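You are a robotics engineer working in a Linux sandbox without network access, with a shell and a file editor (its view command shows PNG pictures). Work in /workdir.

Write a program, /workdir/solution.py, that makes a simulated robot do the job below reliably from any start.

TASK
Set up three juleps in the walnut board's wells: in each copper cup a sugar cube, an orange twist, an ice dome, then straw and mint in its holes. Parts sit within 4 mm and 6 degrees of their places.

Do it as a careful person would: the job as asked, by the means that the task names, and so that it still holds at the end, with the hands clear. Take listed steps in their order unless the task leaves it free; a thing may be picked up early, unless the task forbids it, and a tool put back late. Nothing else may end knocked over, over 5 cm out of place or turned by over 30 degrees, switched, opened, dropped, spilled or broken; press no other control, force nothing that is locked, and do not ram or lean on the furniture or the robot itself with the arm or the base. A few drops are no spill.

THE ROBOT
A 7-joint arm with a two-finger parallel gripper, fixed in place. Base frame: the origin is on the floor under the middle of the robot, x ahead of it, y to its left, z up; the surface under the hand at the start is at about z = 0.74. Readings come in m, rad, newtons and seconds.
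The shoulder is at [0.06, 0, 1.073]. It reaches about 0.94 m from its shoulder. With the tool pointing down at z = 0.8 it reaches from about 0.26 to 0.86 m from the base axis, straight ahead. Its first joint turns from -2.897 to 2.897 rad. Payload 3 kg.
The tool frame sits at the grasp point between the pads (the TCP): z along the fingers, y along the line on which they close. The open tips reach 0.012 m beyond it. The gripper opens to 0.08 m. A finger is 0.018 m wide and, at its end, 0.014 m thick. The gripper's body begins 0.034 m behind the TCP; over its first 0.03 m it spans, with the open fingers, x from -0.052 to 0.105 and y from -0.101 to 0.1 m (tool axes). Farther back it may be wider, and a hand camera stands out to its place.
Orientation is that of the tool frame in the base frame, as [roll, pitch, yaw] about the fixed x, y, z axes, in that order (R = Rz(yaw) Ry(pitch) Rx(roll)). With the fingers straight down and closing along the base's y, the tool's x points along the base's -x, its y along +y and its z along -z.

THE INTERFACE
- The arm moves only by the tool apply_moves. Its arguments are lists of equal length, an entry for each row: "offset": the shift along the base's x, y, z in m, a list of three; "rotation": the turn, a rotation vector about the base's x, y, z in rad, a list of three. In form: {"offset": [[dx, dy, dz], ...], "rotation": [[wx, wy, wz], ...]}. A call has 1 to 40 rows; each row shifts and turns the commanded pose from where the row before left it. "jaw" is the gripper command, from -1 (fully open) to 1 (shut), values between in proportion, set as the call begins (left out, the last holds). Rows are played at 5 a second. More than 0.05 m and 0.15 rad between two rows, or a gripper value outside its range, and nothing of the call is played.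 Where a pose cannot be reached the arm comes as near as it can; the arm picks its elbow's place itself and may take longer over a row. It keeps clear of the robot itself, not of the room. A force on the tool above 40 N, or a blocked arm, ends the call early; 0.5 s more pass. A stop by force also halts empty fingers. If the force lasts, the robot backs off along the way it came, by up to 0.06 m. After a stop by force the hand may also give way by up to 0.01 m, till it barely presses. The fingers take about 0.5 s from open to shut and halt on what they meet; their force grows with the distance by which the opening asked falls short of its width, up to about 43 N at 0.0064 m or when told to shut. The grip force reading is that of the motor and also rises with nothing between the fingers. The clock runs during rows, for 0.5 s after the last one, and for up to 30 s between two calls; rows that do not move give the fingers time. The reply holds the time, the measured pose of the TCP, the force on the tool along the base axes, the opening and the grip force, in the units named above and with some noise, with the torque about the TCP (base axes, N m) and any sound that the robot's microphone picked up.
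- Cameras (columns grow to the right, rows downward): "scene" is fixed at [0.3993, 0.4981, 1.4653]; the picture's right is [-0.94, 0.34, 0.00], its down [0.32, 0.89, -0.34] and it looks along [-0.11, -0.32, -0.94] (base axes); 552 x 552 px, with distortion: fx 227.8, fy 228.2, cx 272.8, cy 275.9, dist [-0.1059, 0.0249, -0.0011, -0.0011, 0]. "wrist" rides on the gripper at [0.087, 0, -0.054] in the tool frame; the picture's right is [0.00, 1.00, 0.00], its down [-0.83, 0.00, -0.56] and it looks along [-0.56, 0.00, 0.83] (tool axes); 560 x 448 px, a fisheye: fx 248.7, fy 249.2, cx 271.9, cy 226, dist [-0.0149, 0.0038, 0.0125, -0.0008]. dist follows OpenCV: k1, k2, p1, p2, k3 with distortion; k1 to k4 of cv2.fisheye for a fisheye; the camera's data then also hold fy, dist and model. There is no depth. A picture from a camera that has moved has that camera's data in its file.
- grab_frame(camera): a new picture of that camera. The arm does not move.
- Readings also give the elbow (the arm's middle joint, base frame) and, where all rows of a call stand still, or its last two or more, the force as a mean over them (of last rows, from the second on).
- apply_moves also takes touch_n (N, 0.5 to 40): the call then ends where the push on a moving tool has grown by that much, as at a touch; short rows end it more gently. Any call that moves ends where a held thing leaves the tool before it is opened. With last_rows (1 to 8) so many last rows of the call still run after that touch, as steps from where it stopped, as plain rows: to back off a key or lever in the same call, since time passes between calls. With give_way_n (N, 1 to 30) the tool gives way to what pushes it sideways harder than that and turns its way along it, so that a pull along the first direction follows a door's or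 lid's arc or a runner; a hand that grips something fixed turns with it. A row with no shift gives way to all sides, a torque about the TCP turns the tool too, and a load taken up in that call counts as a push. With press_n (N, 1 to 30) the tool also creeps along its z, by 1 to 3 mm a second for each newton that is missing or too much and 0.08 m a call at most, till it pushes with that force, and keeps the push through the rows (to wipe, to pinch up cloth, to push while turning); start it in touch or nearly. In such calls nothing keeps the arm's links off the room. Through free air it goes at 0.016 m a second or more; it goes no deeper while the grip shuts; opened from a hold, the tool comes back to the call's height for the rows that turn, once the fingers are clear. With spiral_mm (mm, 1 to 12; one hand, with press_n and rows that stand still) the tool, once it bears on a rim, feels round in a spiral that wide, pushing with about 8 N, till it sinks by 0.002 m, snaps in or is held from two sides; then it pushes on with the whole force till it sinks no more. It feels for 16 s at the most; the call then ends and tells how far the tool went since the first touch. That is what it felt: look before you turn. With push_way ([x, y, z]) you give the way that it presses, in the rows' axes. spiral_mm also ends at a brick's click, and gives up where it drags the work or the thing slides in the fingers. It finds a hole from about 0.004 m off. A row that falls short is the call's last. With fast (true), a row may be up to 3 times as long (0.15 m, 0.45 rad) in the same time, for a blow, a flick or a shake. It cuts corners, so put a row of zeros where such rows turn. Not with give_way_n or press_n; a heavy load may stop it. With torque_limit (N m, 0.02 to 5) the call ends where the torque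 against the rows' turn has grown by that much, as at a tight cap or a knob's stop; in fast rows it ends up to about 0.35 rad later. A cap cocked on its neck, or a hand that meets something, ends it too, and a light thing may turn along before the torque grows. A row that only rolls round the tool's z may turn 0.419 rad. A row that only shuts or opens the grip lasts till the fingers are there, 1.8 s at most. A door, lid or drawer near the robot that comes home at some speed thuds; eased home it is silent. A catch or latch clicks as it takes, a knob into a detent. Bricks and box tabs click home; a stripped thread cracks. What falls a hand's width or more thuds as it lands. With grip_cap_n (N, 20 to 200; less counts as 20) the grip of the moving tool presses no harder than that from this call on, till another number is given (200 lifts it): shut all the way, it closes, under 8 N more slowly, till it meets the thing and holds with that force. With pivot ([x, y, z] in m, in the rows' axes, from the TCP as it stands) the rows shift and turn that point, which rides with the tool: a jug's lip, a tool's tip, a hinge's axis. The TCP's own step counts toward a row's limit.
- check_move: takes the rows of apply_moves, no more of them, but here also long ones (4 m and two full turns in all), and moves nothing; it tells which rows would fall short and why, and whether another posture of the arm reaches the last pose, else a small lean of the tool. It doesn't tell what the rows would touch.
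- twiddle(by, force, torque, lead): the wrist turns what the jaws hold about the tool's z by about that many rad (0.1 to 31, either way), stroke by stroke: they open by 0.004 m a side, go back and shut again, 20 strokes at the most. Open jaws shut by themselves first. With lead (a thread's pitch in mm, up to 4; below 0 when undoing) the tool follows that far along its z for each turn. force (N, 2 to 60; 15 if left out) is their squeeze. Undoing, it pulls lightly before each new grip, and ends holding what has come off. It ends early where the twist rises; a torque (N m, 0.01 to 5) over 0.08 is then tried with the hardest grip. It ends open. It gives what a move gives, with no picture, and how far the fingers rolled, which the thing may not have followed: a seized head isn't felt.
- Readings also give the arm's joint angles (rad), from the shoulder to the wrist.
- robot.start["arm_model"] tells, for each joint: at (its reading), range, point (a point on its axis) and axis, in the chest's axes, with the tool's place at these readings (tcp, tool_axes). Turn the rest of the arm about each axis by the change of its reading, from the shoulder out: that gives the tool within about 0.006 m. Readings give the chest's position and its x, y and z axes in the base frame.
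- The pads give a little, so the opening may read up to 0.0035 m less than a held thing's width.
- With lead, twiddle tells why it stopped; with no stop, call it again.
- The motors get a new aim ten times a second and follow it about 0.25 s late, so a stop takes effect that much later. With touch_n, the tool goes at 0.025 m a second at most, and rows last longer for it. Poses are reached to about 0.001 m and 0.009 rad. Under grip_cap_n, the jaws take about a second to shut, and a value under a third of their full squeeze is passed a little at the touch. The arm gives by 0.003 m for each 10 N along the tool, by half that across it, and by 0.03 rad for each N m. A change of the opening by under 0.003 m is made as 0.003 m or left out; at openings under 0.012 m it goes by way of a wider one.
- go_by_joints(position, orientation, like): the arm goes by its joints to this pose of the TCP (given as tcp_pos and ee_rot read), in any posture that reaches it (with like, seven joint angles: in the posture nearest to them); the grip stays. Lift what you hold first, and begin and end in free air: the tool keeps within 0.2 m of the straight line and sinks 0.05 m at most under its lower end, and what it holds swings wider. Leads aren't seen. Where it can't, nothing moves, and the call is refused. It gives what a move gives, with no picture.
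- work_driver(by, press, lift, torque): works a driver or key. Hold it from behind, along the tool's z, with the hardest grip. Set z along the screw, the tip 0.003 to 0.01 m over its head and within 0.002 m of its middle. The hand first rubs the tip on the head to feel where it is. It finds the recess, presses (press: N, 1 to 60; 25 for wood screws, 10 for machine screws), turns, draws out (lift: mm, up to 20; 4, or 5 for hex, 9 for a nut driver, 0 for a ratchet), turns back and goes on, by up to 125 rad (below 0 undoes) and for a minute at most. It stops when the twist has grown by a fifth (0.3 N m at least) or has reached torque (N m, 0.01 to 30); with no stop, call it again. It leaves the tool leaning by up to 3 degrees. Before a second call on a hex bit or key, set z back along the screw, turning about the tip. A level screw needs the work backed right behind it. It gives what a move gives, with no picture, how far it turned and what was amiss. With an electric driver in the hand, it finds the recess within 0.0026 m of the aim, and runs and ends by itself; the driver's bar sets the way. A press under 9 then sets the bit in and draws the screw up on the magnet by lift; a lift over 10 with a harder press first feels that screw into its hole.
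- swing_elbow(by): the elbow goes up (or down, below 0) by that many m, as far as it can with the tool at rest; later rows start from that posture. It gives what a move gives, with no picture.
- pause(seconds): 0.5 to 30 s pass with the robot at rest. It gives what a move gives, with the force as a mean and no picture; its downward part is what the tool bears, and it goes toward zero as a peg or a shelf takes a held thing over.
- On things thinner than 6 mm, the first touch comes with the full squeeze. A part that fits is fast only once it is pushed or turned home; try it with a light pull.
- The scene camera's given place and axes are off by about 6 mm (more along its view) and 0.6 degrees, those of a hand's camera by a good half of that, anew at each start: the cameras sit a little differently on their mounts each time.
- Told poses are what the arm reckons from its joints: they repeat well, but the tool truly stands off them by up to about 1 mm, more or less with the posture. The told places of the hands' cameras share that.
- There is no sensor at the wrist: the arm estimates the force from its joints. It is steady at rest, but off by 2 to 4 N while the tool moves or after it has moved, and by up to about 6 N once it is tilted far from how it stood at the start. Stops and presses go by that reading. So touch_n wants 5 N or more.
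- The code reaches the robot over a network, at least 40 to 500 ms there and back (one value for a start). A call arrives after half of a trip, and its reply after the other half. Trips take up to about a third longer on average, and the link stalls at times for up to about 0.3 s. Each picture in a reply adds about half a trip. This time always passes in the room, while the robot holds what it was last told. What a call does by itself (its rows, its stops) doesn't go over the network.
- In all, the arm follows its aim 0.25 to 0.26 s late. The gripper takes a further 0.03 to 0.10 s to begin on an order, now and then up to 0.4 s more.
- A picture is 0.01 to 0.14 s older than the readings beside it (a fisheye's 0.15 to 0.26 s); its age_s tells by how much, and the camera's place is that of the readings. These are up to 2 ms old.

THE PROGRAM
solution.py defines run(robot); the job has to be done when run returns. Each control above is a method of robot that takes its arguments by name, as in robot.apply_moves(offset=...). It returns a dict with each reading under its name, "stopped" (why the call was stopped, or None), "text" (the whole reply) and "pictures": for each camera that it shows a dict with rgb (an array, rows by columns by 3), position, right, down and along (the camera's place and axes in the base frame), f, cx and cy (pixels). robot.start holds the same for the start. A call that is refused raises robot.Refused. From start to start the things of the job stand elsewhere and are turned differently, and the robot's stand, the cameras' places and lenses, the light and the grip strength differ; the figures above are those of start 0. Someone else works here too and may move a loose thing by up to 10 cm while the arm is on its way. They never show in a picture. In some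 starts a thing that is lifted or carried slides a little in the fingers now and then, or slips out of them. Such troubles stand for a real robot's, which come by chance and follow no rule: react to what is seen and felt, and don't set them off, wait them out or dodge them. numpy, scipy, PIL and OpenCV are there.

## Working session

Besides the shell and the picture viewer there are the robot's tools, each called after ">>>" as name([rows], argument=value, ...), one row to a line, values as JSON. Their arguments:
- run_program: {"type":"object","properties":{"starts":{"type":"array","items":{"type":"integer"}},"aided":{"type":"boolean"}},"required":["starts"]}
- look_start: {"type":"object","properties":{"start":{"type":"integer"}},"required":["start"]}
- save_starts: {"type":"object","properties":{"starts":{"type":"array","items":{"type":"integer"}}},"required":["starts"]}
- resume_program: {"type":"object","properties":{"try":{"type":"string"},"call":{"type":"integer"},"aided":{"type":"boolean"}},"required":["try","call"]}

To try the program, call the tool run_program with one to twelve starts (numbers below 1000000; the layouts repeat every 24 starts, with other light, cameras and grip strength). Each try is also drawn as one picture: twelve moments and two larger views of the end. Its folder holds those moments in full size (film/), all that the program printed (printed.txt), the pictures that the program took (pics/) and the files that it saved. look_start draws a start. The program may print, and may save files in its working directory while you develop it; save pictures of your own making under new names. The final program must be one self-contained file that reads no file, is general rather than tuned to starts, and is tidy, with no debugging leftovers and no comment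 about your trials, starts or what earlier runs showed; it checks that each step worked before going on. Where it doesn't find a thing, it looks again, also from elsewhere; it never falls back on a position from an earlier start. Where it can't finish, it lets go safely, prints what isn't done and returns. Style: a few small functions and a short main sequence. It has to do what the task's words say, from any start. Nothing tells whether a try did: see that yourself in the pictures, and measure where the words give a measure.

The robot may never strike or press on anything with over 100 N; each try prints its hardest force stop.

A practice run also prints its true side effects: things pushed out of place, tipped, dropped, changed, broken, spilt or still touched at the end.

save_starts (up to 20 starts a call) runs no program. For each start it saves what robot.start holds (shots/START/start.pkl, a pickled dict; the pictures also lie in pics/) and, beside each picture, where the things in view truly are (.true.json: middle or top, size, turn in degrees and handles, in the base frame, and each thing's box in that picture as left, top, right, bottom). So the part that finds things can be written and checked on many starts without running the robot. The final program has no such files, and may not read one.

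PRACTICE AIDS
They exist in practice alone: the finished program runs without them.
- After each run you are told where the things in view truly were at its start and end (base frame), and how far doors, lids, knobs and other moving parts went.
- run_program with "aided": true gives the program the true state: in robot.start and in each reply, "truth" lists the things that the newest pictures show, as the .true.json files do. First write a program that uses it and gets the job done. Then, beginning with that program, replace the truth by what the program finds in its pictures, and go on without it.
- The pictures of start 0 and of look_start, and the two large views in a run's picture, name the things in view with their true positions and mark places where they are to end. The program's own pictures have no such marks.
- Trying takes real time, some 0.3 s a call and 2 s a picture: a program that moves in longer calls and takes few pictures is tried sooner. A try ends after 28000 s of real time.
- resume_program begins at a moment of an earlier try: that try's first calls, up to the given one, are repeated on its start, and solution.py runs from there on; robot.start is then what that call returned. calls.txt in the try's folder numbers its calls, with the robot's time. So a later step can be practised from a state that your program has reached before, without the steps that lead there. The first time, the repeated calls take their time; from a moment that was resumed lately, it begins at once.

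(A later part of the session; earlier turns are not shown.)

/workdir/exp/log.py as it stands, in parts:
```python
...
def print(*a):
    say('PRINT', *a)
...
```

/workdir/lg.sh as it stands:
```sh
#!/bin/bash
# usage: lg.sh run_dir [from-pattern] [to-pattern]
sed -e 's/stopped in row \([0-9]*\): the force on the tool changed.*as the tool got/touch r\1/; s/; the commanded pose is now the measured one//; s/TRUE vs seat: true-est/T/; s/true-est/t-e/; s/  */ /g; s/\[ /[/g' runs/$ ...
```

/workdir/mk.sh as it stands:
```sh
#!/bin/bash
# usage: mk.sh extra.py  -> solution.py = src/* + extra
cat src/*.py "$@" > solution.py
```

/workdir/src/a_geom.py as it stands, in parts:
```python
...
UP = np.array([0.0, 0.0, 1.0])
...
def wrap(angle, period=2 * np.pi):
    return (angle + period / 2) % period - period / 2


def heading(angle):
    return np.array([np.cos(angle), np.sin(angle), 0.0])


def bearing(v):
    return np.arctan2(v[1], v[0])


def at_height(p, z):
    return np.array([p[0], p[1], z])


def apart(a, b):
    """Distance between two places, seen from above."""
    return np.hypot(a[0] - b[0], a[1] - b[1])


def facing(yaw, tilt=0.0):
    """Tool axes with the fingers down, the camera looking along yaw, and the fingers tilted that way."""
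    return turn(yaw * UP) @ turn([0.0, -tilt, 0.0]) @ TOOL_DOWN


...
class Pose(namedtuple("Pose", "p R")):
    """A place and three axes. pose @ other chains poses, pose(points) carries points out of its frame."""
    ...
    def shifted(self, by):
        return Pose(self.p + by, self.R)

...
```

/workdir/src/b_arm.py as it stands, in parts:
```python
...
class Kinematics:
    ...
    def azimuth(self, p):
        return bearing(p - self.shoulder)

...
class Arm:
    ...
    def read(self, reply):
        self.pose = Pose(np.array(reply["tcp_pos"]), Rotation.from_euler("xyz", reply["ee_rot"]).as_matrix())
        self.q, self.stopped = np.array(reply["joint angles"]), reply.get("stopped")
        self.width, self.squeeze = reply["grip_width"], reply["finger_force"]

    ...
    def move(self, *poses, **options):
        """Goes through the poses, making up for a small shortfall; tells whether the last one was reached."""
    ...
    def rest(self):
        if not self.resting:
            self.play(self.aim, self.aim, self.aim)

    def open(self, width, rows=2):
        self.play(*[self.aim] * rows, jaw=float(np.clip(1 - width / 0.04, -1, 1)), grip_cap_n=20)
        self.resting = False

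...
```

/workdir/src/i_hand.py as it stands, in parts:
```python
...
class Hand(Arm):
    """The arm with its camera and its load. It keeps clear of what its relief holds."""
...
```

View /workdir/v/a.png

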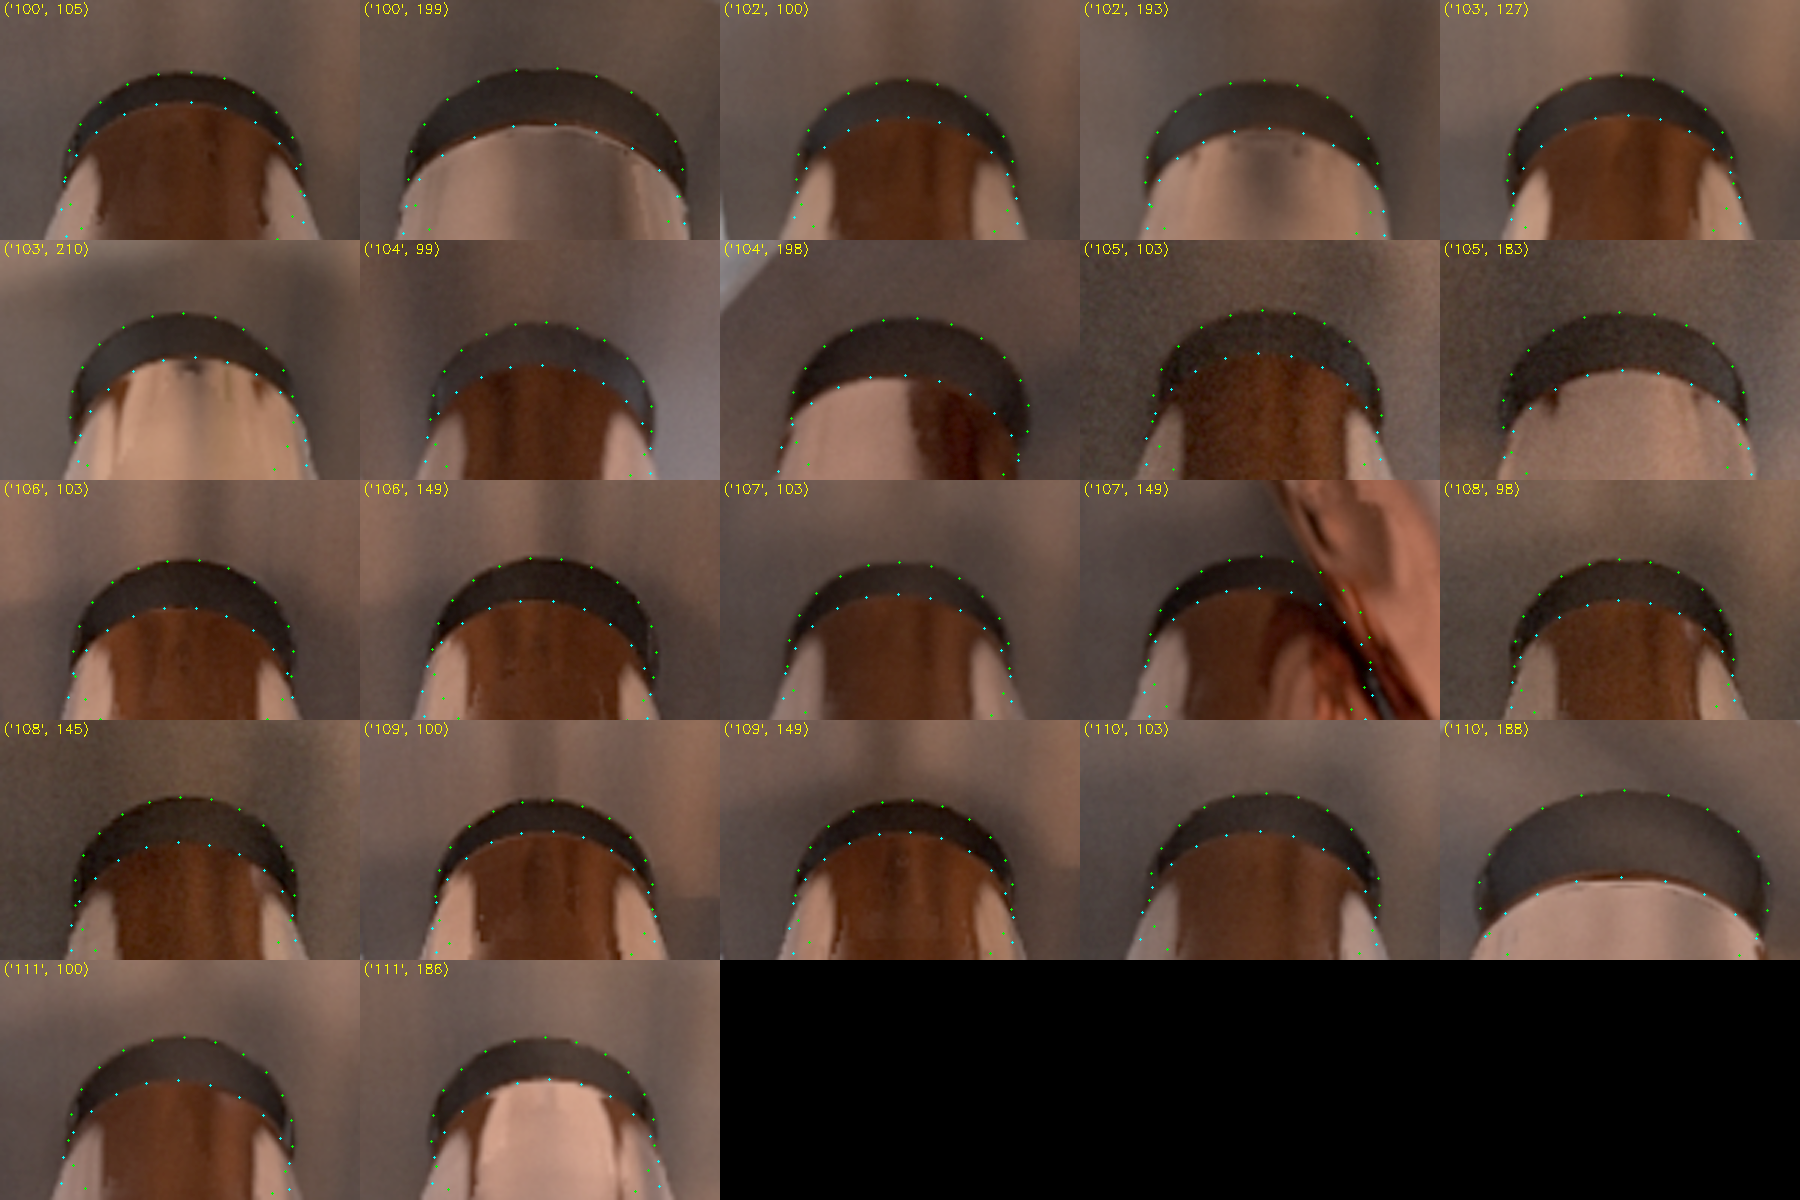

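```bash
cd /workdir && cat > lr.sh <<'E'
#!/bin/bash
# usage: lr.sh run from to  (call numbers)
./lg.sh $1 | awk -v a=$2 -v b=$3 '$1>=a && $1<=b' | grep -v -E "CALL swing|settle|  level " | sed -e 's/ level \[.*//; s/thread_in/thr/; s/measure_load/ml/'
E
chmod +x lr.sh; echo 100; ./lr.sh 043_start100 1031 1310 | head -70; echo 108;  ./lr.sh 043_start108 680 915
```

```text
100
1031  inspect ice dome 1 T [-0.9 -1.2 0.4] yaw 0 tilt 0 | seen foot [1. 1.1 0.3] mid [1. 1.1 0.3] yaw -0.0 tilt 0.0 q 1.00
1031  PRINT not done: the ice dome of julep 1
1031  FIT straw 2
1031  plan [529.9 622.7 808.2] 0.0 tilt 0.00
1031  plan [500.1 662.5 808.2] 0.0 tilt 0.00
1031  plan [559.5 582.6 808.2] 0.0 tilt 0.00
1040  close t-e [-31.7 41.3 -0.2] yaw 6 tilt 0
1055  pinch True 0.0071 1.5
1059  held fetch off [31.7 41.3 49.6] tilt 0/0 yaw 6 w 7.1 f 1.8
1061  held thr/ml off [343.8 335.8 31.3] tilt 0/0 yaw 2 w 7.1 f 2.2
1061  fit_held q 1.00 moved [1.2 0.4 -0. ] t-e [478.2 40.5 -30.5] yaw 2 tilt 0
1070  held thr off [406.2 215.3 131.2] tilt 0/0 yaw 1 w 7.1 f 1.6
1071  STOP thr touch r2 [-1.2, 0.0, 0.2] [0.0723, 0.4932, 0.9347]
1073  held thr off [405.8 215.4 70.7] tilt 0/0 yaw 1 w 7.1 f 2.3
1086  inspect straw 2 T [426.5 169.8 -73. ] yaw 2 tilt 0 | seen foot [-0.9 0.4 0. ] mid [-0.7 0.1 -0. ] yaw -4.5 tilt 0.3 q 0.89
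1086  FIT mint stalk 2
1086  plan [402. 441.4 749.5] 1.5 tilt 1.10
1086  plan [470.1 583.1 780.8] inf
1086  plan [427.7 737.6 750.1] inf
1095  close t-e [-0.8 0.9 -0. ] yaw 5 tilt 83
1106  held fetch off [0.2 -1.2 -0.6] tilt 83/83 yaw 6 w 28.8 f 16.2 level
1108  held thr/ml off [2.2 -1.3 -0.6] tilt 1/0 yaw 7 w 28.8 f 16.6
1108  fit_held q 1.00 moved [-0.2 -0.1 0.4] t-e [-1.3 1.9 -1.7] yaw 7 tilt 1
1114  held thr off [1.3 -1.2 -0.6] tilt 0/0 yaw 7 w 28.8 f 16.5
1117  held thr off [1.6 -1.9 -0.3] tilt 0/0 yaw 7 w 28.8 f 15.9
1132  inspect mint stalk 2 T [3.3 -0.3 0. ] yaw 7 tilt 6 | seen foot [-0.7 -4.2 0. ] mid [-3.3 2.3 -0.4] yaw -4.4 tilt 6.4 q 1.00
1142  held stand_up/thr/ml off [-0.9 0.4 -0.7] tilt 1/0 yaw -4 w 28.8 f 16.8
1142  fit_held q 1.00 moved [-1.3 1.7 -0. ] t-e [-0.6 0.1 0.7] yaw -4 tilt 1
1147  held stand_up/thr off [-0.5 -0.6 -0.7] tilt 0/0 yaw -4 w 28.8 f 16.8
1150  held stand_up/thr off [-1.3 -0.4 -0.2] tilt 0/0 yaw -4 w 28.8 f 16.8
1155  held stand_up off [-0.8 -0.7 0.1] tilt 1/2 yaw -4 w 28.8 f 17.2
1169  inspect mint stalk 2 T [1.3 1.7 0. ] yaw 7 tilt 6 | seen foot [2.4 -0.8 0. ] mid [-3.7 0.1 -0.3] yaw -4.6 tilt 5.6 q 1.00
1169  FIT straw 1
1169  plan [529.9 622.7 808.2] 0.0 tilt 0.00
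1169  plan [500.1 662.5 808.2] 0.0 tilt 0.00
1176  close t-e [-3.2 3.5 -0.2] yaw 6 tilt 0
1180  CALL go_by_joints time_s: 1787.2 tcp_pos: [0.3424, 0.3751, 1.0903] ee_rot: [-3.098, 0.03, -3.14] contact_force: [-0.9,
1188  pinch True 0.0077 1.8
1192  held fetch off [4.1 0.6 13. ] tilt 2/3 yaw 6 w 7.1 f 0.1
1195  CALL go_by_joints time_s: 1819.3 tcp_pos: [0.0763, 0.4697, 1.09] ee_rot: [-3.141, -0.004, 0.862] contact_force: [-1.6,
1197  held thr/ml off [249.4 334.2 30.2] tilt 0/0 yaw 2 w 7.1 f 0.0
1197  fit_held q 0.00 moved [-17.4 -0.5 -1.4] t-e [421.3 -22.2 -30. ] yaw 1 tilt 0
1199  held thr/ml off [325.5 338.2 60.5] tilt 0/0 yaw 2 w 7.1 f 0.0
1199  fit_held q 0.00 moved [-17.4 -0.5 -1.4] t-e [474. 33. -60.] yaw 1 tilt 0
1201  held thr/ml off [135.5 121. 30. ] tilt 0/0 yaw 2 w 7.1 f 0.1
1201  fit_held q 0.00 moved [-17.5 -0.5 -1.4] t-e [185.4 30.1 -30.1] yaw 1 tilt 0
1203  held thr/ml off [120.9 310. 29.4] tilt 0/0 yaw 2 w 7.1 f 0.1
1203  fit_held q 0.00 moved [-17.4 -0.5 -1.4] t-e [319.3 -104. -29.7] yaw 1 tilt 0
1203  PRINT a straw doesn't hang as it should
1205  held recover/put_back/thr/ml off [-57.1 202.7 22.3] tilt 0/3 yaw 6 w 7.1 f 0.0
1205  fit_held q 0.00 moved [-17.4 -0.6 -1.4] t-e [48.8 202.1 -30.3] yaw 5 tilt 0
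1207  held recover/put_back/thr/ml off [-230.2 42.3 32.6] tilt 0/3 yaw 6 w 7.1 f 0.1
1207  fit_held q 0.00 moved [-17.4 -0.6 -1.4] t-e [222.8 42.4 -30.3] yaw 5 tilt 0
1209  held recover/put_back/thr/ml off [-103. 254.5 21.6] tilt 0/3 yaw 6 w 7.1 f 0.0
1209  fit_held q 0.00 moved [-17.3 -1.4 -1.4] t-e [94.5 255.5 -30.8] yaw 5 tilt 0
1212  CALL go_by_joints time_s: 1855.2 tcp_pos: [0.3906, 0.3347, 1.0901] ee_rot: [-3.098, 0.021, 3.138] contact_force: [-1.5
1214  held recover/put_back/thr/ml off [-161.4 383.5 18.2] tilt 0/3 yaw 6 w 7.1 f 0.1
1214  fit_held q 0.00 moved [-17.4 -0.6 -1.4] t-e [152.3 383.7 -29.6] yaw 5 tilt 0
1223  about [array([500.1, 662.5, 808.2])]
1223  plan [500.1 662.5 808.2] 0.0 tilt 0.00
1239  about [array([499.7, 661.6, 808.2])]
1239  PRINT a straw isn't where it was
1239  plan [499.7 661.6 808.2] 0.0 tilt 0.00
1253  about [array([499.5, 661.7, 808.2])]
1253  PRINT a straw isn't where it was
1253  plan [499.5 661.7 808.2] 0.0 tilt 0.00
1267  about [array([500. , 660.9, 808.2])]
1267  PRINT a straw isn't where it was
1267  plan [500. 660.9 808.2] 0.0 tilt 0.00
1274  close t-e [-1.5 2.1 -0.2] yaw 6 tilt 0
108
681  held set_in off [0.2 -0.5 1.7] tilt 0/0 yaw 0 w 55.8 f 20.3
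690  inspect ice dome 0 T [-0.5 -0.6 -1.3] yaw -0 tilt 0 | seen foot [-0.3 -0.1 -0.2] mid [-0.3 -0.1 -0.2] yaw -0.6 tilt 0.0 q 1.00
690  FIT straw 2
690  plan [657.3 492.4 808.2] 0.0 tilt 0.00
690  plan [690.7 455.2 808.2] 0.0 tilt 0.00
690  plan [724. 417.8 808.2] 0.0 tilt 0.00
710  about [array([690.7, 455.4, 808.2]), array([657.4, 492.5, 808.2]), array([724.2, 418.1, 808.2])]
710  PRINT a straw isn't where it was
710  plan [690.7 455.4 808.2] 0.0 tilt 0.00
710  plan [657.4 492.5 808.2] 0.0 tilt 0.00
710  plan [724.2 418.1 808.2] 0.0 tilt 0.00
728  about [array([724.1, 418.1, 808.2]), array([690.8, 455.3, 808.2])]
728  PRINT a straw isn't where it was
728  plan [724.1 418.1 808.2] 0.0 tilt 0.00
728  plan [690.8 455.3 808.2] 0.0 tilt 0.00
744  about [array([657. , 492.5, 808.2]), array([690.7, 455.2, 808.2]), array([724. , 417.9, 808.2])]
744  PRINT a straw isn't where it was
744  plan [657. 492.5 808.2] 0.0 tilt 0.00
744  plan [690.7 455.2 808.2] 0.0 tilt 0.00
744  plan [724. 417.9 808.2] 0.0 tilt 0.00
760  about [array([657.2, 492.5, 808.2]), array([690.6, 455.4, 808.2]), array([723.6, 418. , 808.2])]
760  PRINT a straw isn't where it was
760  plan [657.2 492.5 808.2] 0.0 tilt 0.00
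760  plan [690.6 455.4 808.2] 0.0 tilt 0.00
760  plan [723.6 418. 808.2] 0.0 tilt 0.00
782  about [array([690.5, 455.4, 808.2]), array([657.1, 492.5, 808.2]), array([724.2, 418.1, 808.2])]
782  PRINT a straw isn't where it was
782  plan [690.5 455.4 808.2] 0.0 tilt 0.00
782  plan [657.1 492.5 808.2] 0.0 tilt 0.00
782  plan [724.2 418.1 808.2] 0.0 tilt 0.00
804  about [array([690.5, 455.5, 808.2]), array([657.3, 492.7, 808.2]), array([724.1, 418.1, 808.2])]
804  PRINT a straw isn't where it was
804  plan [690.5 455.5 808.2] 0.0 tilt 0.00
804  plan [657.3 492.7 808.2] 0.0 tilt 0.00
804  plan [724.1 418.1 808.2] 0.0 tilt 0.00
818  about [array([657.3, 492.4, 808.2]), array([690.7, 455.2, 808.2]), array([724.1, 418. , 808.2])]
818  PRINT a straw isn't where it was
818  plan [657.3 492.4 808.2] 0.0 tilt 0.00
818  plan [690.7 455.2 808.2] 0.0 tilt 0.00
818  plan [724.1 418. 808.2] 0.0 tilt 0.00
836  about [array([724.2, 417.9, 808.2]), array([657.2, 492.6, 808.2]), array([690.7, 455.3, 808.2])]
836  PRINT a straw isn't where it was
836  plan [724.2 417.9 808.2] 0.0 tilt 0.00
836  plan [657.2 492.6 808.2] 0.0 tilt 0.00
836  plan [690.7 455.3 808.2] 0.0 tilt 0.00
849  close t-e [-0.2 0.5 -0.2] yaw -3 tilt 0
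864  pinch True 0.0072 1.2
868  held fetch off [0.1 0.1 -0.5] tilt 0/0 yaw -2 w 7.2 f 0.7
870  held thr/ml off [-111.2 345.7 85.6] tilt 94/0 yaw 7 w 6.9 f 0.0
870  fit_held q 0.00 moved [-18.1 0.7 -1.4] t-e [326.5 153. -85.6] yaw 7 tilt 94
872  held thr/ml off [199. 298.8 85.4] tilt 94/0 yaw 7 w 6.9 f 0.1
872  fit_held q 0.00 moved [-18.2 0.7 -1.4] t-e [84.9 353.2 -86.6] yaw 7 tilt 94
874  held thr/ml off [-129.5 -79. 85.7] tilt 94/0 yaw 7 w 6.9 f 0.0
874  fit_held q 0.00 moved [-18.1 0.7 -1.4] t-e [22. -143.6 -85.7] yaw 7 tilt 94
878  held thr/ml off [-299.2 3.6 86.7] tilt 94/0 yaw 7 w 6.9 f 0.0
878  fit_held q 0.00 moved [-18.1 0.7 -1.4] t-e [196. -215.7 -85.9] yaw 7 tilt 94
878  PRINT a straw doesn't hang as it should
880  held recover/put_back/thr/ml off [-37.6 -125.8 85.4] tilt 94/0 yaw 4 w 6.9 f 0.1
880  fit_held q 0.00 moved [-18.2 0.7 -1.4] t-e [29.6 -126.1 -85.8] yaw 4 tilt 94
882  held recover/put_back/thr/ml off [-211.9 -199.7 87. ] tilt 94/0 yaw 4 w 6.9 f 0.0
882  fit_held q 0.00 moved [-18.1 0.7 -1.4] t-e [203.9 -200.6 -85.9] yaw 4 tilt 94
884  held recover/put_back/thr/ml off [-98.4 370.4 84.9] tilt 94/0 yaw 4 w 6.9 f 0.0
884  fit_held q 0.00 moved [-18.2 0.7 -1.4] t-e [91.2 369.7 -86.4] yaw 4 tilt 94
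886  held recover/put_back/thr/ml off [-51.8 350.7 28.1] tilt 0/0 yaw -3 w 6.9 f 0.1
886  fit_held q 0.00 moved [-18.2 0.7 -1.4] t-e [44.3 350.2 -29.8] yaw -3 tilt 0
895  about [array([724.2, 417.9, 808.2]), array([690.7, 455.3, 808.2])]
895  plan [724.2 417.9 808.2] 0.0 tilt 0.00
895  plan [690.7 455.3 808.2] 0.0 tilt 0.00
911  about [array([690.8, 455.4, 808.2]), array([723.9, 418.2, 808.2])]
911  PRINT a straw isn't where it was
911  plan [690.8 455.4 808.2] 0.0 tilt 0.00
911  plan [723.9 418.2 808.2] 0.0 tilt 0.00
```

```bash
cd /workdir && ls runs | tr '\n' ' '; echo; for f in s1 s2 s3 s4; do echo "--- $f"; cat exp/$f.py | head -30; done; ls runs/043_start111; tail -5 runs/043_start111/printed.txt | cut -c1-300
```

```text
003_start12 004_start17 005_start17 006_start22 007_start11 008_start24 008_start28 008_start30 009_start25 009_start26 009_start27 009_start29 009_start31 009_start32 009_start33 009_start34 009_start35 009_start36 009_start37 010_start38 010_start39 010_start40 010_start41 010_start42 010_start43 010_start44 010_start45 010_start46 010_start47 011_start3 012_start6 013_start3 014_start0 014_start10 014_start18 014_start22 014_start23 014_start5 014_start7 014_start8 015_start18 016_start18 017_start18 018_start18 019_start51 019_start57 019_start64 019_start70 020_start16 021_start17 022_start17 023_start17 024_start17 025_start17 026_start17 027_start48 027_start65 028_start48 029_start48 030_start48 031_start48 032_start48 033_start11 033_start17 033_start8 034_start48 035_start17 036_start1 036_start2 036_start48 036_start5 037_start1 037_start11 037_start2 037_start48 038_start29 038_start48 039_start72 039_start73 039_start74 039_start75 039_start76 039_start77 039_start78 039_start79 039_start80 039_start81 039_start82 039_start83 040_start48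 040_start78 041_start17 042_start1 042_start11 042_start17 042_start2 042_start24 042_start3 042_start5 042_start8 043_start100 043_start101 043_start102 043_start103 043_start104 043_start105 043_start106 043_start107 043_start108 043_start109 043_start110 043_start111 044_start107 
--- s1

import pickle
def run(robot):
    a=Arm(robot); K=a.joints; out=[]
    def look(c,yaw,tilt):
        for pull,more in [(pull,more) for pull in np.arange(0,0.3,0.02) for more in (0,0.15,0.3)]:
            R=facing(yaw,tilt+more); p=c-pull*heading(K.azimuth(c))-R@LENS
            if K.solve(p,R) is not None: break
        a.move((p,R),(p,R),(p,R))
        r=robot.grab_frame(camera='wrist'); out.append(dict(pic=r['pictures']['wrist'],p=a.p,R=a.R,width=a.width))
    for az,r,yaw in [(-0.1,0.42,0),(0.15,0.55,0.7),(0.4,0.45,0),(0.6,0.58,-0.7),(0.85,0.45,0),(1.05,0.58,0.7),(1.35,0.45,0)]:
        look(K.shoulder*[1,1,0]+r*heading(az)+1.14*UP,az+yaw,-0.15)
    white=white_of([v['pic'] for v in out])
    P=[Picture(v['pic'],(v['p'],v['R']),v['width'],np.zeros(6),white) for v in out]
    mount,_=calibrate(P)
    D=sorted([d for d in find_domes(P,np.array([0.45,0.3,0]),0.55) if d[1]>0.6],key=lambda d:-d[1])
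    print(len(D),[np.round(d[1:],2) for d in D])
    C=np.array([d[0][:3] for d in D[:3]]); o=C.mean(0)*[1,1,0]; w=np.linalg.svd((C-C.mean(0))[:,:2])[2][0]
    n=bearing(o)+wrap(bearing(w)+np.pi/2-bearing(o),np.pi); v=heading(n); u=heading(n+np.pi/2)
    for vv,us,yaw,tilt in [(-0.21,np.linspace(0.32,-0.38,11),0,-0.25),(-0.03,np.linspace(-0.38,0.32,11),0,-0.25),(0.1,np.linspace(0.26,-0.3,9),np.pi,-0.25)]:
        for k,uu in enumerate(us): look(o+uu*u+(vv+0.02*(-1)**k)*v+1.07*UP,n+yaw,tilt)
    pickle.dump(dict(views=out,truth=robot.start['truth'],o=o,n=n,start={k:v for k,v in robot.start.items()}),open('survey.pkl','wb'))
--- s2

def run(robot):
    a=Arm(robot)
    def jaw(w,n=4,**k):
        r=robot.apply_moves(offset=[[0,0,0]]*n,rotation=[[0,0,0]]*n,jaw=1-w/40,**k); a.read(r); return '%.1f/%.1f'%(r['grip_width']*1e3,r['finger_force'])
    T=[t for t in robot.start['truth'] if 'paper straw' in t['name']]
    c=np.mean([t['centre'] for t in T],0); az=a.joints.azimuth(c)
    a.move(Pose(at_height(c-0.05*heading(az),1.03),facing(az))); a.move(a.aim)
    T=[t for t in robot.grab_frame(camera='wrist')['truth'] if 'paper straw' in t['name']]
    print('free',[(jaw(18),jaw(w))[1] for w in (6.4,6.4,6.4,6.0,6.0,5.0,5.0)])
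    row=bearing(np.array(T[0]['centre'])-T[-1]['centre']); yaw=az+wrap(row+np.pi/2-az,np.pi)
    for k,t in enumerate(T):
        G=Pose(at_height(t['centre'],0.859),facing(yaw)); jaw(18)
        a.move(G.shifted(0.06*UP)); a.move(G,touch_n=6); a.move(a.aim)
        if k==0: print('nocap',[(w,jaw(18),jaw(w),jaw(w))[::3] for w in (6.6,6.4,6.4,6.4,6.2,6.2,6.2)])
        if k==1: print('step',[(w,jaw(w,6)) for w in (7.4,7.0,6.8,6.6,6.5,6.4,6.3,6.2,6.1)])
        if k==2: print('cap',[(w,jaw(18),jaw(w,grip_cap_n=20),jaw(w))[::3] for w in (6.6,6.4,6.4,6.4,6.2,6.2,6.2)])
        jaw(18); a.move(G.shifted(0.06*UP))
--- s3

def run(robot):
    a=Arm(robot); out=open('log.txt','w')
    def jaw(w,n=5):
        r=robot.apply_moves(offset=[[0,0,0]]*n,rotation=[[0,0,0]]*n,jaw=1-w/40,grip_cap_n=20); a.read(r); f=r['finger_force']
        return '%.1f'%(r['grip_width']*1e3)+('/%.1f'%f if f>0.25 else '')
    T=[t for t in robot.start['truth'] if 'paper straw' in t['name']]
    c=np.mean([t['centre'] for t in T],0); az=a.joints.azimuth(c)
    a.move(Pose(at_height(c-0.05*heading(az),1.03),facing(az))); a.move(a.aim)
    T=[np.array(t['centre']) for t in robot.grab_frame(camera='wrist')['truth'] if 'paper straw' in t['name']]
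    if len(T)==2: T.append(2*T[1]-T[0])
    for frm in (18,13,10.5): print('free',frm,*[jaw(frm,2)+'>'+jaw(6.8) for _ in range(9)],file=out)
    row=bearing(T[0]-T[-1]); yaw=az+wrap(row+np.pi/2-az,np.pi)
    for t,(frm,w) in zip(T,((18,6.9),(10.5,6.9),(13,6.5))):
        G=Pose(at_height(t,0.859),facing(yaw)); jaw(18)
        a.move(G.shifted(0.06*UP)); a.move(G,touch_n=6); a.move(a.aim)
        print('straw',frm,w,*[(jaw(frm,2),jaw(w))[1] for _ in range(14)],file=out)
        jaw(18); a.move(G.shifted(0.06*UP))
    out.close()
--- s4
def run(robot):
    h=Hand(robot); h.white=np.array([238.,209,186])
    T=[]
    for az in (0.0,0.4,0.8):
        h.move(Pose(np.array([0.06,0,1.1])+0.55*heading(az),facing(az))); T+=robot.grab_frame(camera='wrist')['truth']
    S=[]
    for t in T:
        if 'black paper straw' in t['name'] and all(apart(t['centre'],s)>0.01 for s in S): S.append(np.array(t['centre']))
    for c,force in zip(S,(5,9,14)):
        top=at_height(c,0.746+0.113); G=Pose(top,facing(h.joints.azimuth(top)))
        h.open(0.018); h.move(G.shifted(0.1*UP)); h.move(G.shifted(0.03*UP)); h.move(G)
        r=robot.twiddle(by=-0.1,force=force,lead=-0.1); print(force,r['text'][:900]); h.read(r); h.aim=h.pose
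        print('after',h.pose.p-G.p,turn_vector(h.pose.R@G.R.T),h.width,h.squeeze)
        for dz in (0,0.02,0.02,0):
            h.move(h.aim.shifted(dz*UP),h.aim.shifted(dz*UP)); t=truth_near(robot,'black paper',top); print('  ',h.pose.p[2],h.width,h.squeeze,t and (t['centre'],t['tilt']))
        h.move(G.shifted(0.002*UP)); h.open(0.018); h.move(G.shifted(0.1*UP))
calls.txt
film
film.png
log.pkl
log.txt
pics
printed.txt
solution.py
```

```bash
cd /workdir && grep -h -A2 "pinch " runs/0[34]*/log.txt | grep -E "pinch|held fetch|held .*take" | sed -E 's/.*(pinch .*)/\1/; s/.*held.* (w [0-9.]+ f [0-9.]+).*/   -> \1/' | paste - - | awk '{print $2,$3*1000,$4,$7,$9}' | sort -k3 -n | tr '\n' ';'
```

```text
False 14.6 0.0 0.0146 ;False 14.7 0.0 0.007 ;False 14.8 0.0 0.0154 ;False 14.8 0.0 0.0154 ;False 15.1 0.0 0.0148 ;False 15.1 0.0 0.0151 ;False 15.1 0.0 0.0154 ;w 6700 f True 1.2;w 6700 f True 1.6;w 6700 f True 1.6;w 6700 f True 1.7;w 6700 f True 1.9;w 6700 f True 2.2;w 6800 f True 1.2;w 6800 f True 1.5;w 6900 f True 1.4;w 7000 f False 0.1;w 7000 f True 1.2;w 7000 f True 1.4;w 7000 f True 1.5;w 7000 f True 1.5;w 7000 f True 1.9;w 7000 f True 2.2;w 7000 f True 2.8;w 7200 f True 1.2;w 7200 f True 1.3;w 7200 f True 1.6;w 7200 f True 1.7;False 14.5 0.1 0.0148 ;False 14.6 0.1 0.0146 ;False 15.1 0.1 0.0151 ;False 15.4 0.1 0.0154 ;True 6.9 1.4 6.9 1.1;True 6.9 1.4 6.9 1.7;True 7.1 1.5 7.1 1.8;True 6.8 1.6 6.8 0.8;True 6.8 1.6 6.8 1.7;True 7.2 1.6 7.0 1.1;True 6.8 1.7 6.8 1.5;True 7 1.8 6.8 1.0;True 7.1 1.8 6.8 0.3;True 7.7 1.8 7.1 0.1;True 6.7 1.9 6.7 1.5;True 7 1.9 7.0 1.7;True 7.2 1.9 7.0 1.4;True 7.2 2.0 7.2 0.9;True 6.8 2.2 6.8 1.3;True 6.8 2.2 6.8 1.7;True 7 2.2 7.0 1.8;True 7 2.3 6.8 1.8;True 7.1 2.4 7.1 3.0;True 7 2.5 6.6 1.0;True 7 2.5 7.0 3.0;True 7.5 2.6 6.7 0.9;True 7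 3.7 7.0 3.1;
```

```bash
cd /workdir && for r in 02[0-9]_* 03[0-8]_* 040* 041*; do :; done; grep -l -E "nocap|straw 18|twiddle" runs/*/printed.txt runs/*/log.txt 2>/dev/null | while read f; do echo "== $f"; cut -c1-420 $f | head -12; done
```

```text
== runs/036_start1/printed.txt
free ['5.4/0.0', '6.9/0.0', '5.7/0.0', '5.4/0.1', '6.9/0.1', '5.7/0.1', '5.1/0.1']
nocap [(6.6, '7.2/2.1'), (6.4, '6.9/2.8'), (6.4, '6.9/2.7'), (6.4, '6.9/2.5'), (6.2, '6.9/3.1'), (6.2, '6.9/3.4'), (6.2, '6.9/2.6')]
step [(7.4, '8.1/0.0'), (7.0, '8.1/0.0'), (6.8, '8.1/0.1'), (6.6, '8.1/0.1'), (6.5, '8.1/0.1'), (6.4, '8.1/0.1'), (6.3, '8.1/0.1'), (6.2, '8.1/0.1'), (6.1, '6.9/3.4')]
== runs/036_start2/printed.txt
free ['6.0/0.1', '5.8/0.1', '5.6/0.0', '5.0/0.1', '6.2/0.0', '4.2/0.0', '4.6/0.0']
nocap [(6.6, '6.6/0.1'), (6.4, '7.2/0.1'), (6.4, '6.4/0.1'), (6.4, '7.0/0.1'), (6.2, '6.2/0.0'), (6.2, '6.2/0.1'), (6.2, '6.8/0.1')]
step [(7.4, '7.2/0.0'), (7.0, '7.2/0.0'), (6.8, '7.2/0.0'), (6.6, '7.2/0.0'), (6.5, '7.2/0.1'), (6.4, '7.2/0.1'), (6.3, '7.2/0.2'), (6.2, '7.2/0.0'), (6.1, '7.2/0.0')]
== runs/036_start48/printed.txt
free ['6.8/0.1', '6.0/0.1', '5.6/0.1', '5.6/0.0', '6.8/0.2', '5.6/0.0', '5.6/0.0']
nocap [(6.6, '7.2/0.1'), (6.4, '7.2/0.1'), (6.4, '6.0/0.0'), (6.4, '6.0/0.0'), (6.2, '6.4/0.1'), (6.2, '6.4/0.0'), (6.2, '6.8/0.1')]
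step [(7.4, '7.6/0.1'), (7.0, '7.6/0.0'), (6.8, '7.6/0.0'), (6.6, '7.6/0.0'), (6.5, '7.6/0.0'), (6.4, '7.6/0.0'), (6.3, '7.6/0.1'), (6.2, '7.6/0.1'), (6.1, '7.6/0.1')]
== runs/036_start5/printed.txt
free ['5.5/0.1', '6.7/0.0', '5.5/0.0', '5.3/0.0', '6.5/0.2', '5.0/0.0', '4.3/0.1']
nocap [(6.6, '7.0/2.5'), (6.4, '7.0/2.9'), (6.4, '7.0/3.4'), (6.4, '7.0/3.9'), (6.2, '7.0/3.5'), (6.2, '7.0/4.0'), (6.2, '7.0/3.8')]
step [(7.4, '8.0/0.1'), (7.0, '8.0/0.0'), (6.8, '8.0/0.1'), (6.6, '8.0/0.0'), (6.5, '8.0/0.1'), (6.4, '8.0/0.0'), (6.3, '8.0/0.0'), (6.2, '8.0/0.1'), (6.1, '7.0/3.9')]
== runs/037_start1/log.txt
free 18 17.7>7.2 18.3>6.6 17.7>7.2 18.3>6.6 17.4>7.2 18.0>6.3 18.3>6.6 18.6>6.9 18.0>6.3
free 13 13.2>6.6 12.6>7.2 13.2>6.3 13.2>6.3 13.5>6.9 12.9>7.5 12.6>7.2 13.2>6.3 13.2>6.3
free 10.5 10.5>6.9 10.8>6.0 10.2>6.3 10.2>6.3 10.5>6.9 9.9>7.5 10.5>6.9 9.9>6.0 10.8>6.0
straw 18 6.9 7.2/2.3 7.5 6.9/3.3 6.9/3.1 7.2/1.9 6.9/2.5 7.8 7.8 7.8 7.5 7.2/0.5 8.1 6.9/3.1 7.2/1.5
straw 10.5 6.9 7.5 7.5 7.2/1.6 7.2/2.9 6.9/3.6 7.2/1.4 7.2/1.4 6.9/2.6 6.9/3.1 6.9/3.0 6.9/2.7 6.9/3.3 6.9/3.2 6.9/3.3
straw 13 6.5 6.9/2.9 6.9/3.2 6.9/2.9 6.9/3.1 6.9/3.3 6.9/3.0 6.9/3.1 6.9/3.0 6.9/2.7 6.9/3.3 6.9/3.0 6.9/3.2 6.9/3.5 6.9/3.1
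== runs/037_start11/log.txt
free 18 18.1>5.9 18.1>5.9 18.1>5.9 18.1>6.2 18.1>6.2 18.1>6.5 17.5>7.0 17.8>5.9 18.1>5.9
free 13 13.0>5.9 13.0>7.8 12.7>7.6 12.4>7.0 13.0>6.2 13.2>6.2 13.2>6.2 13.2>6.5 13.5>7.0
free 10.5 10.8>6.2 10.3>6.5 10.5>7.0 10.8>7.8 10.8>7.6 10.5>7.6 10.5/0.3>7.0 10.8>7.8 10.8>7.6
straw 18 6.9 7.0 6.2 6.5 6.7 7.6 7.0 6.5 7.0 6.2 6.5 6.7 7.3 6.7 7.8
straw 10.5 6.9 7.3 6.7 7.8 7.3 7.0 6.2 6.5 7.0 6.2 5.9 5.9 5.9 6.2 6.7
straw 13 6.5 7.3 6.7 7.3 6.5 7.3 6.5 7.0 6.2 6.5 6.7 5.7 7.3 6.7 7.3
== runs/037_start2/log.txt
free 18 17.0>6.8 17.8>6.8 17.8>7.6 17.6>7.0 18.0>7.2 18.2>6.4 18.4>6.8 17.8>7.6 18.4>6.8
free 13 12.8>7.8 12.8>7.6 12.4>7.0 13.0>6.0 13.2>6.0 13.2>6.2 13.2>6.4 13.4>6.8 12.8>7.6
free 10.5 10.6>6.2 10.2>6.2 10.2>6.4 10.4>6.8 10.8>5.8 10.8>7.6 10.6>7.4 10.4>7.6 10.4>7.0
straw 18 6.9 7.0/2.6 7.0/3.5 7.0/3.0 7.0/3.1 7.0/2.9 7.0/3.4 7.0/2.8 7.0/1.9 7.0/3.7 7.0/2.5 7.0/2.6 7.2 7.0/1.5 7.0/2.9
straw 10.5 6.9 7.0/1.0 7.0/2.0 7.0/1.5 7.0/2.4 7.0/0.3 7.0/2.3 7.0/2.6 7.0/3.4 7.0/3.1 7.0/2.9 7.0/1.0 7.0/2.9 7.0/2.8 7.0/3.4
straw 13 6.5 7.0/2.8 7.0/3.2 7.0/2.9 7.0/3.0 7.0/2.7 7.0/3.7 7.0/3.2 7.0/3.5 7.0/2.6 7.0/2.6 7.0/2.9 7.0/2.4 7.0/3.0 7.0/3.2
== runs/037_start48/log.txt
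free 18 17.2>8.0 18.0>7.6 18.4>9.2 18.0>8.4 18.4>6.4 18.4>6.4 18.0>8.4 18.4>7.6 17.6>6.0
free 13 13.2>8.0 13.2>8.4 13.2>8.4 12.4>6.0 13.2>8.0 13.2>8.0 13.2>8.4 12.4>6.0 12.8>8.0
free 10.5 10.8>6.0 10.0>12.0 10.4>8.0 10.0>8.0 10.4>6.4 10.4>6.4 10.0>6.0 10.0>7.6 10.4>8.4
straw 18 6.9 8.0 8.8/0.3 8.0 8.8 8.8 7.2/4.4 8.8 8.8 8.4 7.2/1.8 8.4 8.8 8.4 7.6
straw 10.5 6.9 8.4 7.2 7.6 7.6 8.0 8.4 8.4 7.2/4.4 8.0 8.4 8.4 7.2/2.7 8.0 8.0
straw 13 6.5 6.4 7.2 7.2 8.0 8.0 8.0 8.0 8.0 8.0 6.8 7.6 7.6 6.8 6.4
```

```bash
cd /workdir && grep -n -B1 -A14 "def pinch_lightly" src_v1/*.py | cut -c1-170 | head -30; cat > exp/s5.py <<'E'
def run(robot):
    a=Hand(robot); out=open('log.txt','w')
    def jaw(w,n=5):
        r=robot.apply_moves(offset=[[0,0,0]]*n,rotation=[[0,0,0]]*n,jaw=1-w/40,grip_cap_n=20); a.read(r); f=r['finger_force']
        return '%.1f'%(r['grip_width']*1e3)+('/%.1f'%f if f>0.25 else '')
    def straws(): return [np.array(t['centre']) for t in robot.grab_frame(camera='wrist')['truth'] if t['name']=='black paper straw']
    S=[]
    for az in (0.0,0.4,0.8):
        a.move(Pose(np.array([0.06,0,1.1])+0.55*heading(az),facing(az)))
        for c in straws():
            if all(apart(c,s)>0.01 for s in S): S.append(c)
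    print(S,file=out)
    row=bearing(S[0]-S[-1])
    for c,w in zip(S,(6.5,6.3,6.1)):
        az=a.joints.azimuth(c); yaw=az+wrap(row+np.pi/2-az,np.pi)
        G=Pose(at_height(c,0.859),facing(yaw)); jaw(18)
        a.move(G.shifted(0.15*UP)); a.move(G.shifted(0.04*UP)); a.move(G,touch_n=6); a.move(a.aim)
        print('straw',c,w,*[(jaw(15,2),jaw(w))[1] for _ in range(16)],file=out)
        fs=[]
        for dz in (0.005,0.005,-0.005,-0.005):
            a.move(a.aim.shifted(dz*UP)); a.rest(); fs.append(a.squeeze)
        print('   lifted',fs,file=out)
        jaw(18); a.move(G.shifted(0.1*UP))
    out.close()
E
./mk.sh exp/s5.py
```

```text
src_v1/i_hand.py-115-
src_v1/i_hand.py:116:    def pinch_lightly(self, kind):
src_v1/i_hand.py-117-        """The jaws stop only roughly where asked, so they close to a straw's own width until they happen to bite."""
src_v1/i_hand.py-118-        for spare in np.linspace(0.0004, 0.0, 25):
src_v1/i_hand.py-119-            self.open(kind.pinch + spare)
src_v1/i_hand.py-120-            self.go(self.aim, self.aim, self.aim)
src_v1/i_hand.py-121-            if self.squeeze > 1.5:
src_v1/i_hand.py-122-                return True
src_v1/i_hand.py-123-            self.open(kind.opening - 0.003)
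src_v1/i_hand.py-124-        return False
src_v1/i_hand.py-125-
src_v1/i_hand.py-126-    def grip(self, part, grasp):
src_v1/i_hand.py-127-        """Closes on a part and works out how it sits between the pads."""
src_v1/i_hand.py-128-        if part.kind is STRAW:
src_v1/i_hand.py-129-            caught = self.pinch_lightly(STRAW)
src_v1/i_hand.py-130-        else:
```

>>> run_program(starts=[1,2,5,108], aided=true)

```text
start 1: the program ran to its end; ended at 173 s after 100 calls; force stops 0; side effects: jl straw0 broken; jl straw1 broken; picture: runs/045_start1/film.png
truly, at the start (base frame, m): walnut serving board middle [0.346, 0.516, 0.751], turned -45.0 degrees; copper julep cup middle [0.128, 0.607, 0.787], turned -133.0 degrees; white sugar cube middle [0.483, 0.354, 0.751], turned -38.0 degrees; orange twist middle [0.52, 0.326, 0.751], turned -44.0 degrees; crushed ice dome middle [0.327, 0.692, 0.784], turned -46.0 degrees; black paper straw middle [0.593, 0.544, 0.808], turned -45.0 degrees; mint stalk middle [0.361, 0.283, 0.749], turned -71.0 degrees; copper julep cup middle [0.327, 0.833, 0.787], turned -37.0 degrees; white sugar cube middle [0.512, 0.391, 0.751], turned -31.0 degrees; orange twist middle [0.548, 0.363, 0.751], turned -38.0 degrees; crushed ice dome middle [0.389, 0.629, 0.784], turned -46.0 degrees; black paper straw middle [0.629, 0.508, 0.808], turned -45.0 degrees; mint stalk middle [0.27, 0.414, 0.749], turned -160.0 degrees; copper julep cup middle [0.433, 0.734, 0.787], turned 125.0 degrees; white sugar cube middle [0.541, 0.428, 0.751], turned -24.0 degrees; orange twist middle [0.577, 0.4, 0.751], turned -32.0 degrees
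truly, at the end (base frame, m): walnut serving board middle [0.346, 0.516, 0.751], turned -45.0 degrees; copper julep cup middle [0.128, 0.607, 0.787], turned -133.0 degrees; white sugar cube middle [0.483, 0.354, 0.751], turned -38.0 degrees; orange twist middle [0.52, 0.326, 0.751], turned -44.0 degrees; crushed ice dome middle [0.327, 0.692, 0.784], turned -46.0 degrees; black paper straw middle [0.593, 0.544, 0.808], turned -44.0 degrees; mint stalk middle [0.361, 0.283, 0.749], turned -71.0 degrees; copper julep cup middle [0.327, 0.833, 0.787], turned -37.0 degrees; white sugar cube middle [0.512, 0.391, 0.751], turned -31.0 degrees; orange twist middle [0.548, 0.363, 0.751], turned -38.0 degrees; crushed ice dome middle [0.389, 0.629, 0.784], turned -46.0 degrees; black paper straw middle [0.628, 0.509, 0.808], turned -45.0 degrees; mint stalk middle [0.27, 0.414, 0.749], turned -160.0 degrees; copper julep cup middle [0.433, 0.734, 0.787], turned 125.0 degrees; white sugar cube middle [0.541, 0.428, 0.751], turned -24.0 degrees; orange twist middle [0.577, 0.4, 0.751], turned -32.0 degrees

start 2: the program ran to its end; ended at 140 s after 102 calls; force stops 0; side effects: jl straw1 broken; picture: runs/045_start2/film.png
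truly, at the start (base frame, m): walnut serving board middle [0.28, 0.477, 0.751], turned 135.0 degrees; copper julep cup middle [0.101, 0.602, 0.787], turned -74.0 degrees; white sugar cube middle [0.484, 0.402, 0.751], turned -51.0 degrees; orange twist middle [0.513, 0.366, 0.751], turned -57.0 degrees; crushed ice dome middle [0.344, 0.659, 0.784], turned -31.0 degrees; black paper straw middle [0.629, 0.576, 0.808], turned -53.0 degrees; mint stalk middle [0.58, 0.642, 0.749], turned 135.0 degrees; copper julep cup middle [0.281, 0.756, 0.787], turned -69.0 degrees; white sugar cube middle [0.52, 0.432, 0.751], turned -44.0 degrees; orange twist middle [0.549, 0.396, 0.751], turned -51.0 degrees; crushed ice dome middle [0.42, 0.614, 0.784], turned -31.0 degrees; black paper straw middle [0.659, 0.536, 0.808], turned -53.0 degrees; mint stalk middle [0.533, 0.279, 0.753], turned 124.0 degrees; copper julep cup middle [0.433, 0.812, 0.787], turned 49.0 degrees; white sugar cube middle [0.557, 0.461, 0.751], turned -37.0 degrees; orange twist middle [0.586, 0.425, 0.751], turned -45.0 degrees
truly, at the end (base frame, m): walnut serving board middle [0.28, 0.477, 0.751], turned 135.0 degrees; copper julep cup middle [0.101, 0.602, 0.787], turned -74.0 degrees; white sugar cube middle [0.484, 0.402, 0.751], turned -51.0 degrees; orange twist middle [0.513, 0.366, 0.751], turned -57.0 degrees; crushed ice dome middle [0.344, 0.659, 0.784], turned -31.0 degrees; black paper straw middle [0.629, 0.576, 0.808], turned -53.0 degrees; mint stalk middle [0.58, 0.642, 0.749], turned 135.0 degrees; copper julep cup middle [0.281, 0.756, 0.787], turned -69.0 degrees; white sugar cube middle [0.52, 0.432, 0.751], turned -44.0 degrees; orange twist middle [0.549, 0.396, 0.751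], turned -51.0 degrees; crushed ice dome middle [0.42, 0.614, 0.784], turned -31.0 degrees; black paper straw middle [0.659, 0.537, 0.809], turned -46.0 degrees; mint stalk middle [0.533, 0.279, 0.753], turned 124.0 degrees; copper julep cup middle [0.433, 0.812, 0.787], turned 49.0 degrees; white sugar cube middle [0.557, 0.461, 0.751], turned -37.0 degrees; orange twist middle [0.586, 0.425, 0.751], turned -45.0 degrees

start 5: the program ran to its end; ended at 147 s after 100 calls; force stops 0; side effects: jl straw0 broken; jl straw1 broken; picture: runs/045_start5/film.png
truly, at the start (base frame, m): walnut serving board middle [0.562, 0.126, 0.751], turned -89.0 degrees; copper julep cup middle [0.521, 0.361, 0.787], turned -82.0 degrees; white sugar cube middle [0.55, -0.085, 0.751], turned -87.0 degrees; orange twist middle [0.552, -0.131, 0.751], turned -93.0 degrees; crushed ice dome middle [0.68, 0.223, 0.784], turned -90.0 degrees; black paper straw middle [0.757, -0.059, 0.808], turned -85.0 degrees; mint stalk middle [0.389, 0.132, 0.749], turned -152.0 degrees; copper julep cup middle [0.606, 0.34, 0.787], turned -85.0 degrees; white sugar cube middle [0.597, -0.082, 0.751], turned -80.0 degrees; orange twist middle [0.599, -0.128, 0.751], turned -87.0 degrees; crushed ice dome middle [0.68, 0.135, 0.784], turned -90.0 degrees; black paper straw middle [0.762, -0.109, 0.808], turned -85.0 degrees; mint stalk middle [0.754, 0.01, 0.754], turned 42.0 degrees; copper julep cup middle [0.745, 0.345, 0.787], turned -84.0 degrees; white sugar cube middle [0.643, -0.08, 0.751], turned -73.0 degrees; orange twist middle [0.646, -0.126, 0.751], turned -81.0 degrees
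truly, at the end (base frame, m): walnut serving board middle [0.562, 0.126, 0.751], turned -89.0 degrees; copper julep cup middle [0.521, 0.361, 0.787], turned -82.0 degrees; white sugar cube middle [0.55, -0.085, 0.751], turned -87.0 degrees; orange twist middle [0.552, -0.131, 0.751], turned -93.0 degrees; crushed ice dome middle [0.68, 0.223, 0.784], turned -90.0 degrees; black paper straw middle [0.758, -0.059, 0.808], turned -86.0 degrees; mint stalk middle [0.389, 0.132, 0.749], turned -152.0 degrees; copper julep cup middle [0.606, 0.34, 0.787], turned -85.0 degrees; white sugar cube middle [0.597, -0.082, 0.751], turned -80.0 degrees; orange twist middle [0.599, -0.128, 0.751], turned -87.0 degrees; crushed ice dome middle [0.68, 0.135, 0.784], turned -90.0 degrees; black paper straw middle [0.763, -0.112, 0.809], turned -92.0 degrees; mint stalk middle [0.754, 0.01, 0.754], turned 42.0 degrees; copper julep cup middle [0.745, 0.345, 0.787], turned -84.0 degrees; white sugar cube middle [0.643, -0.08, 0.751], turned -73.0 degrees; orange twist middle [0.646, -0.126, 0.751], turned -81.0 degrees

start 108: the program ran to its end; ended at 145 s after 100 calls; force stops 0; side effects: jl straw0 broken; jl straw1 broken; picture: runs/045_start108/film.png
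truly, at the start (base frame, m): walnut serving board middle [0.369, 0.46, 0.751], turned -48.0 degrees; copper julep cup middle [0.191, 0.61, 0.787], turned -102.0 degrees; white sugar cube middle [0.509, 0.341, 0.751], turned -45.0 degrees; orange twist middle [0.541, 0.309, 0.751], turned -51.0 degrees; crushed ice dome middle [0.404, 0.636, 0.784], turned -51.0 degrees; black paper straw middle [0.657, 0.493, 0.808], turned -48.0 degrees; mint stalk middle [0.461, 0.72, 0.749], turned 40.0 degrees; copper julep cup middle [0.271, 0.686, 0.787], turned 142.0 degrees; white sugar cube middle [0.542, 0.375, 0.751], turned -38.0 degrees; orange twist middle [0.574, 0.342, 0.751], turned -45.0 degrees; crushed ice dome middle [0.46, 0.568, 0.784], turned -51.0 degrees; black paper straw middle [0.69, 0.456, 0.808], turned -48.0 degrees; mint stalk middle [0.379, 0.28, 0.749], turned -123.0 degrees; copper julep cup middle [0.346, 0.784, 0.787], turned 22.0 degrees; white sugar cube middle [0.575, 0.408, 0.751], turned -31.0 degrees; orange twist middle [0.607, 0.375, 0.751], turned -39.0 degrees
truly, at the end (base frame, m): walnut serving board middle [0.369, 0.46, 0.751], turned -48.0 degrees; copper julep cup middle [0.191, 0.61, 0.787], turned -102.0 degrees; white sugar cube middle [0.509, 0.341, 0.751], turned -45.0 degrees; orange twist middle [0.541, 0.309, 0.751], turned -51.0 degrees; crushed ice dome middle [0.404, 0.636, 0.784], turned -51.0 degrees; black paper straw middle [0.657, 0.493, 0.808], turned -47.0 degrees; mint stalk middle [0.461, 0.72, 0.749], turned 40.0 degrees; copper julep cup middle [0.271, 0.686, 0.787], turned 142.0 degrees; white sugar cube middle [0.542, 0.375, 0.751], turned -38.0 degrees; orange twist middle [0.574, 0.342, 0.751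], turned -45.0 degrees; crushed ice dome middle [0.46, 0.568, 0.784], turned -51.0 degrees; black paper straw middle [0.689, 0.457, 0.808], turned -35.0 degrees; mint stalk middle [0.379, 0.28, 0.749], turned -123.0 degrees; copper julep cup middle [0.346, 0.784, 0.787], turned 22.0 degrees; white sugar cube middle [0.575, 0.408, 0.751], turned -31.0 degrees; orange twist middle [0.607, 0.375, 0.751], turned -39.0 degrees
```

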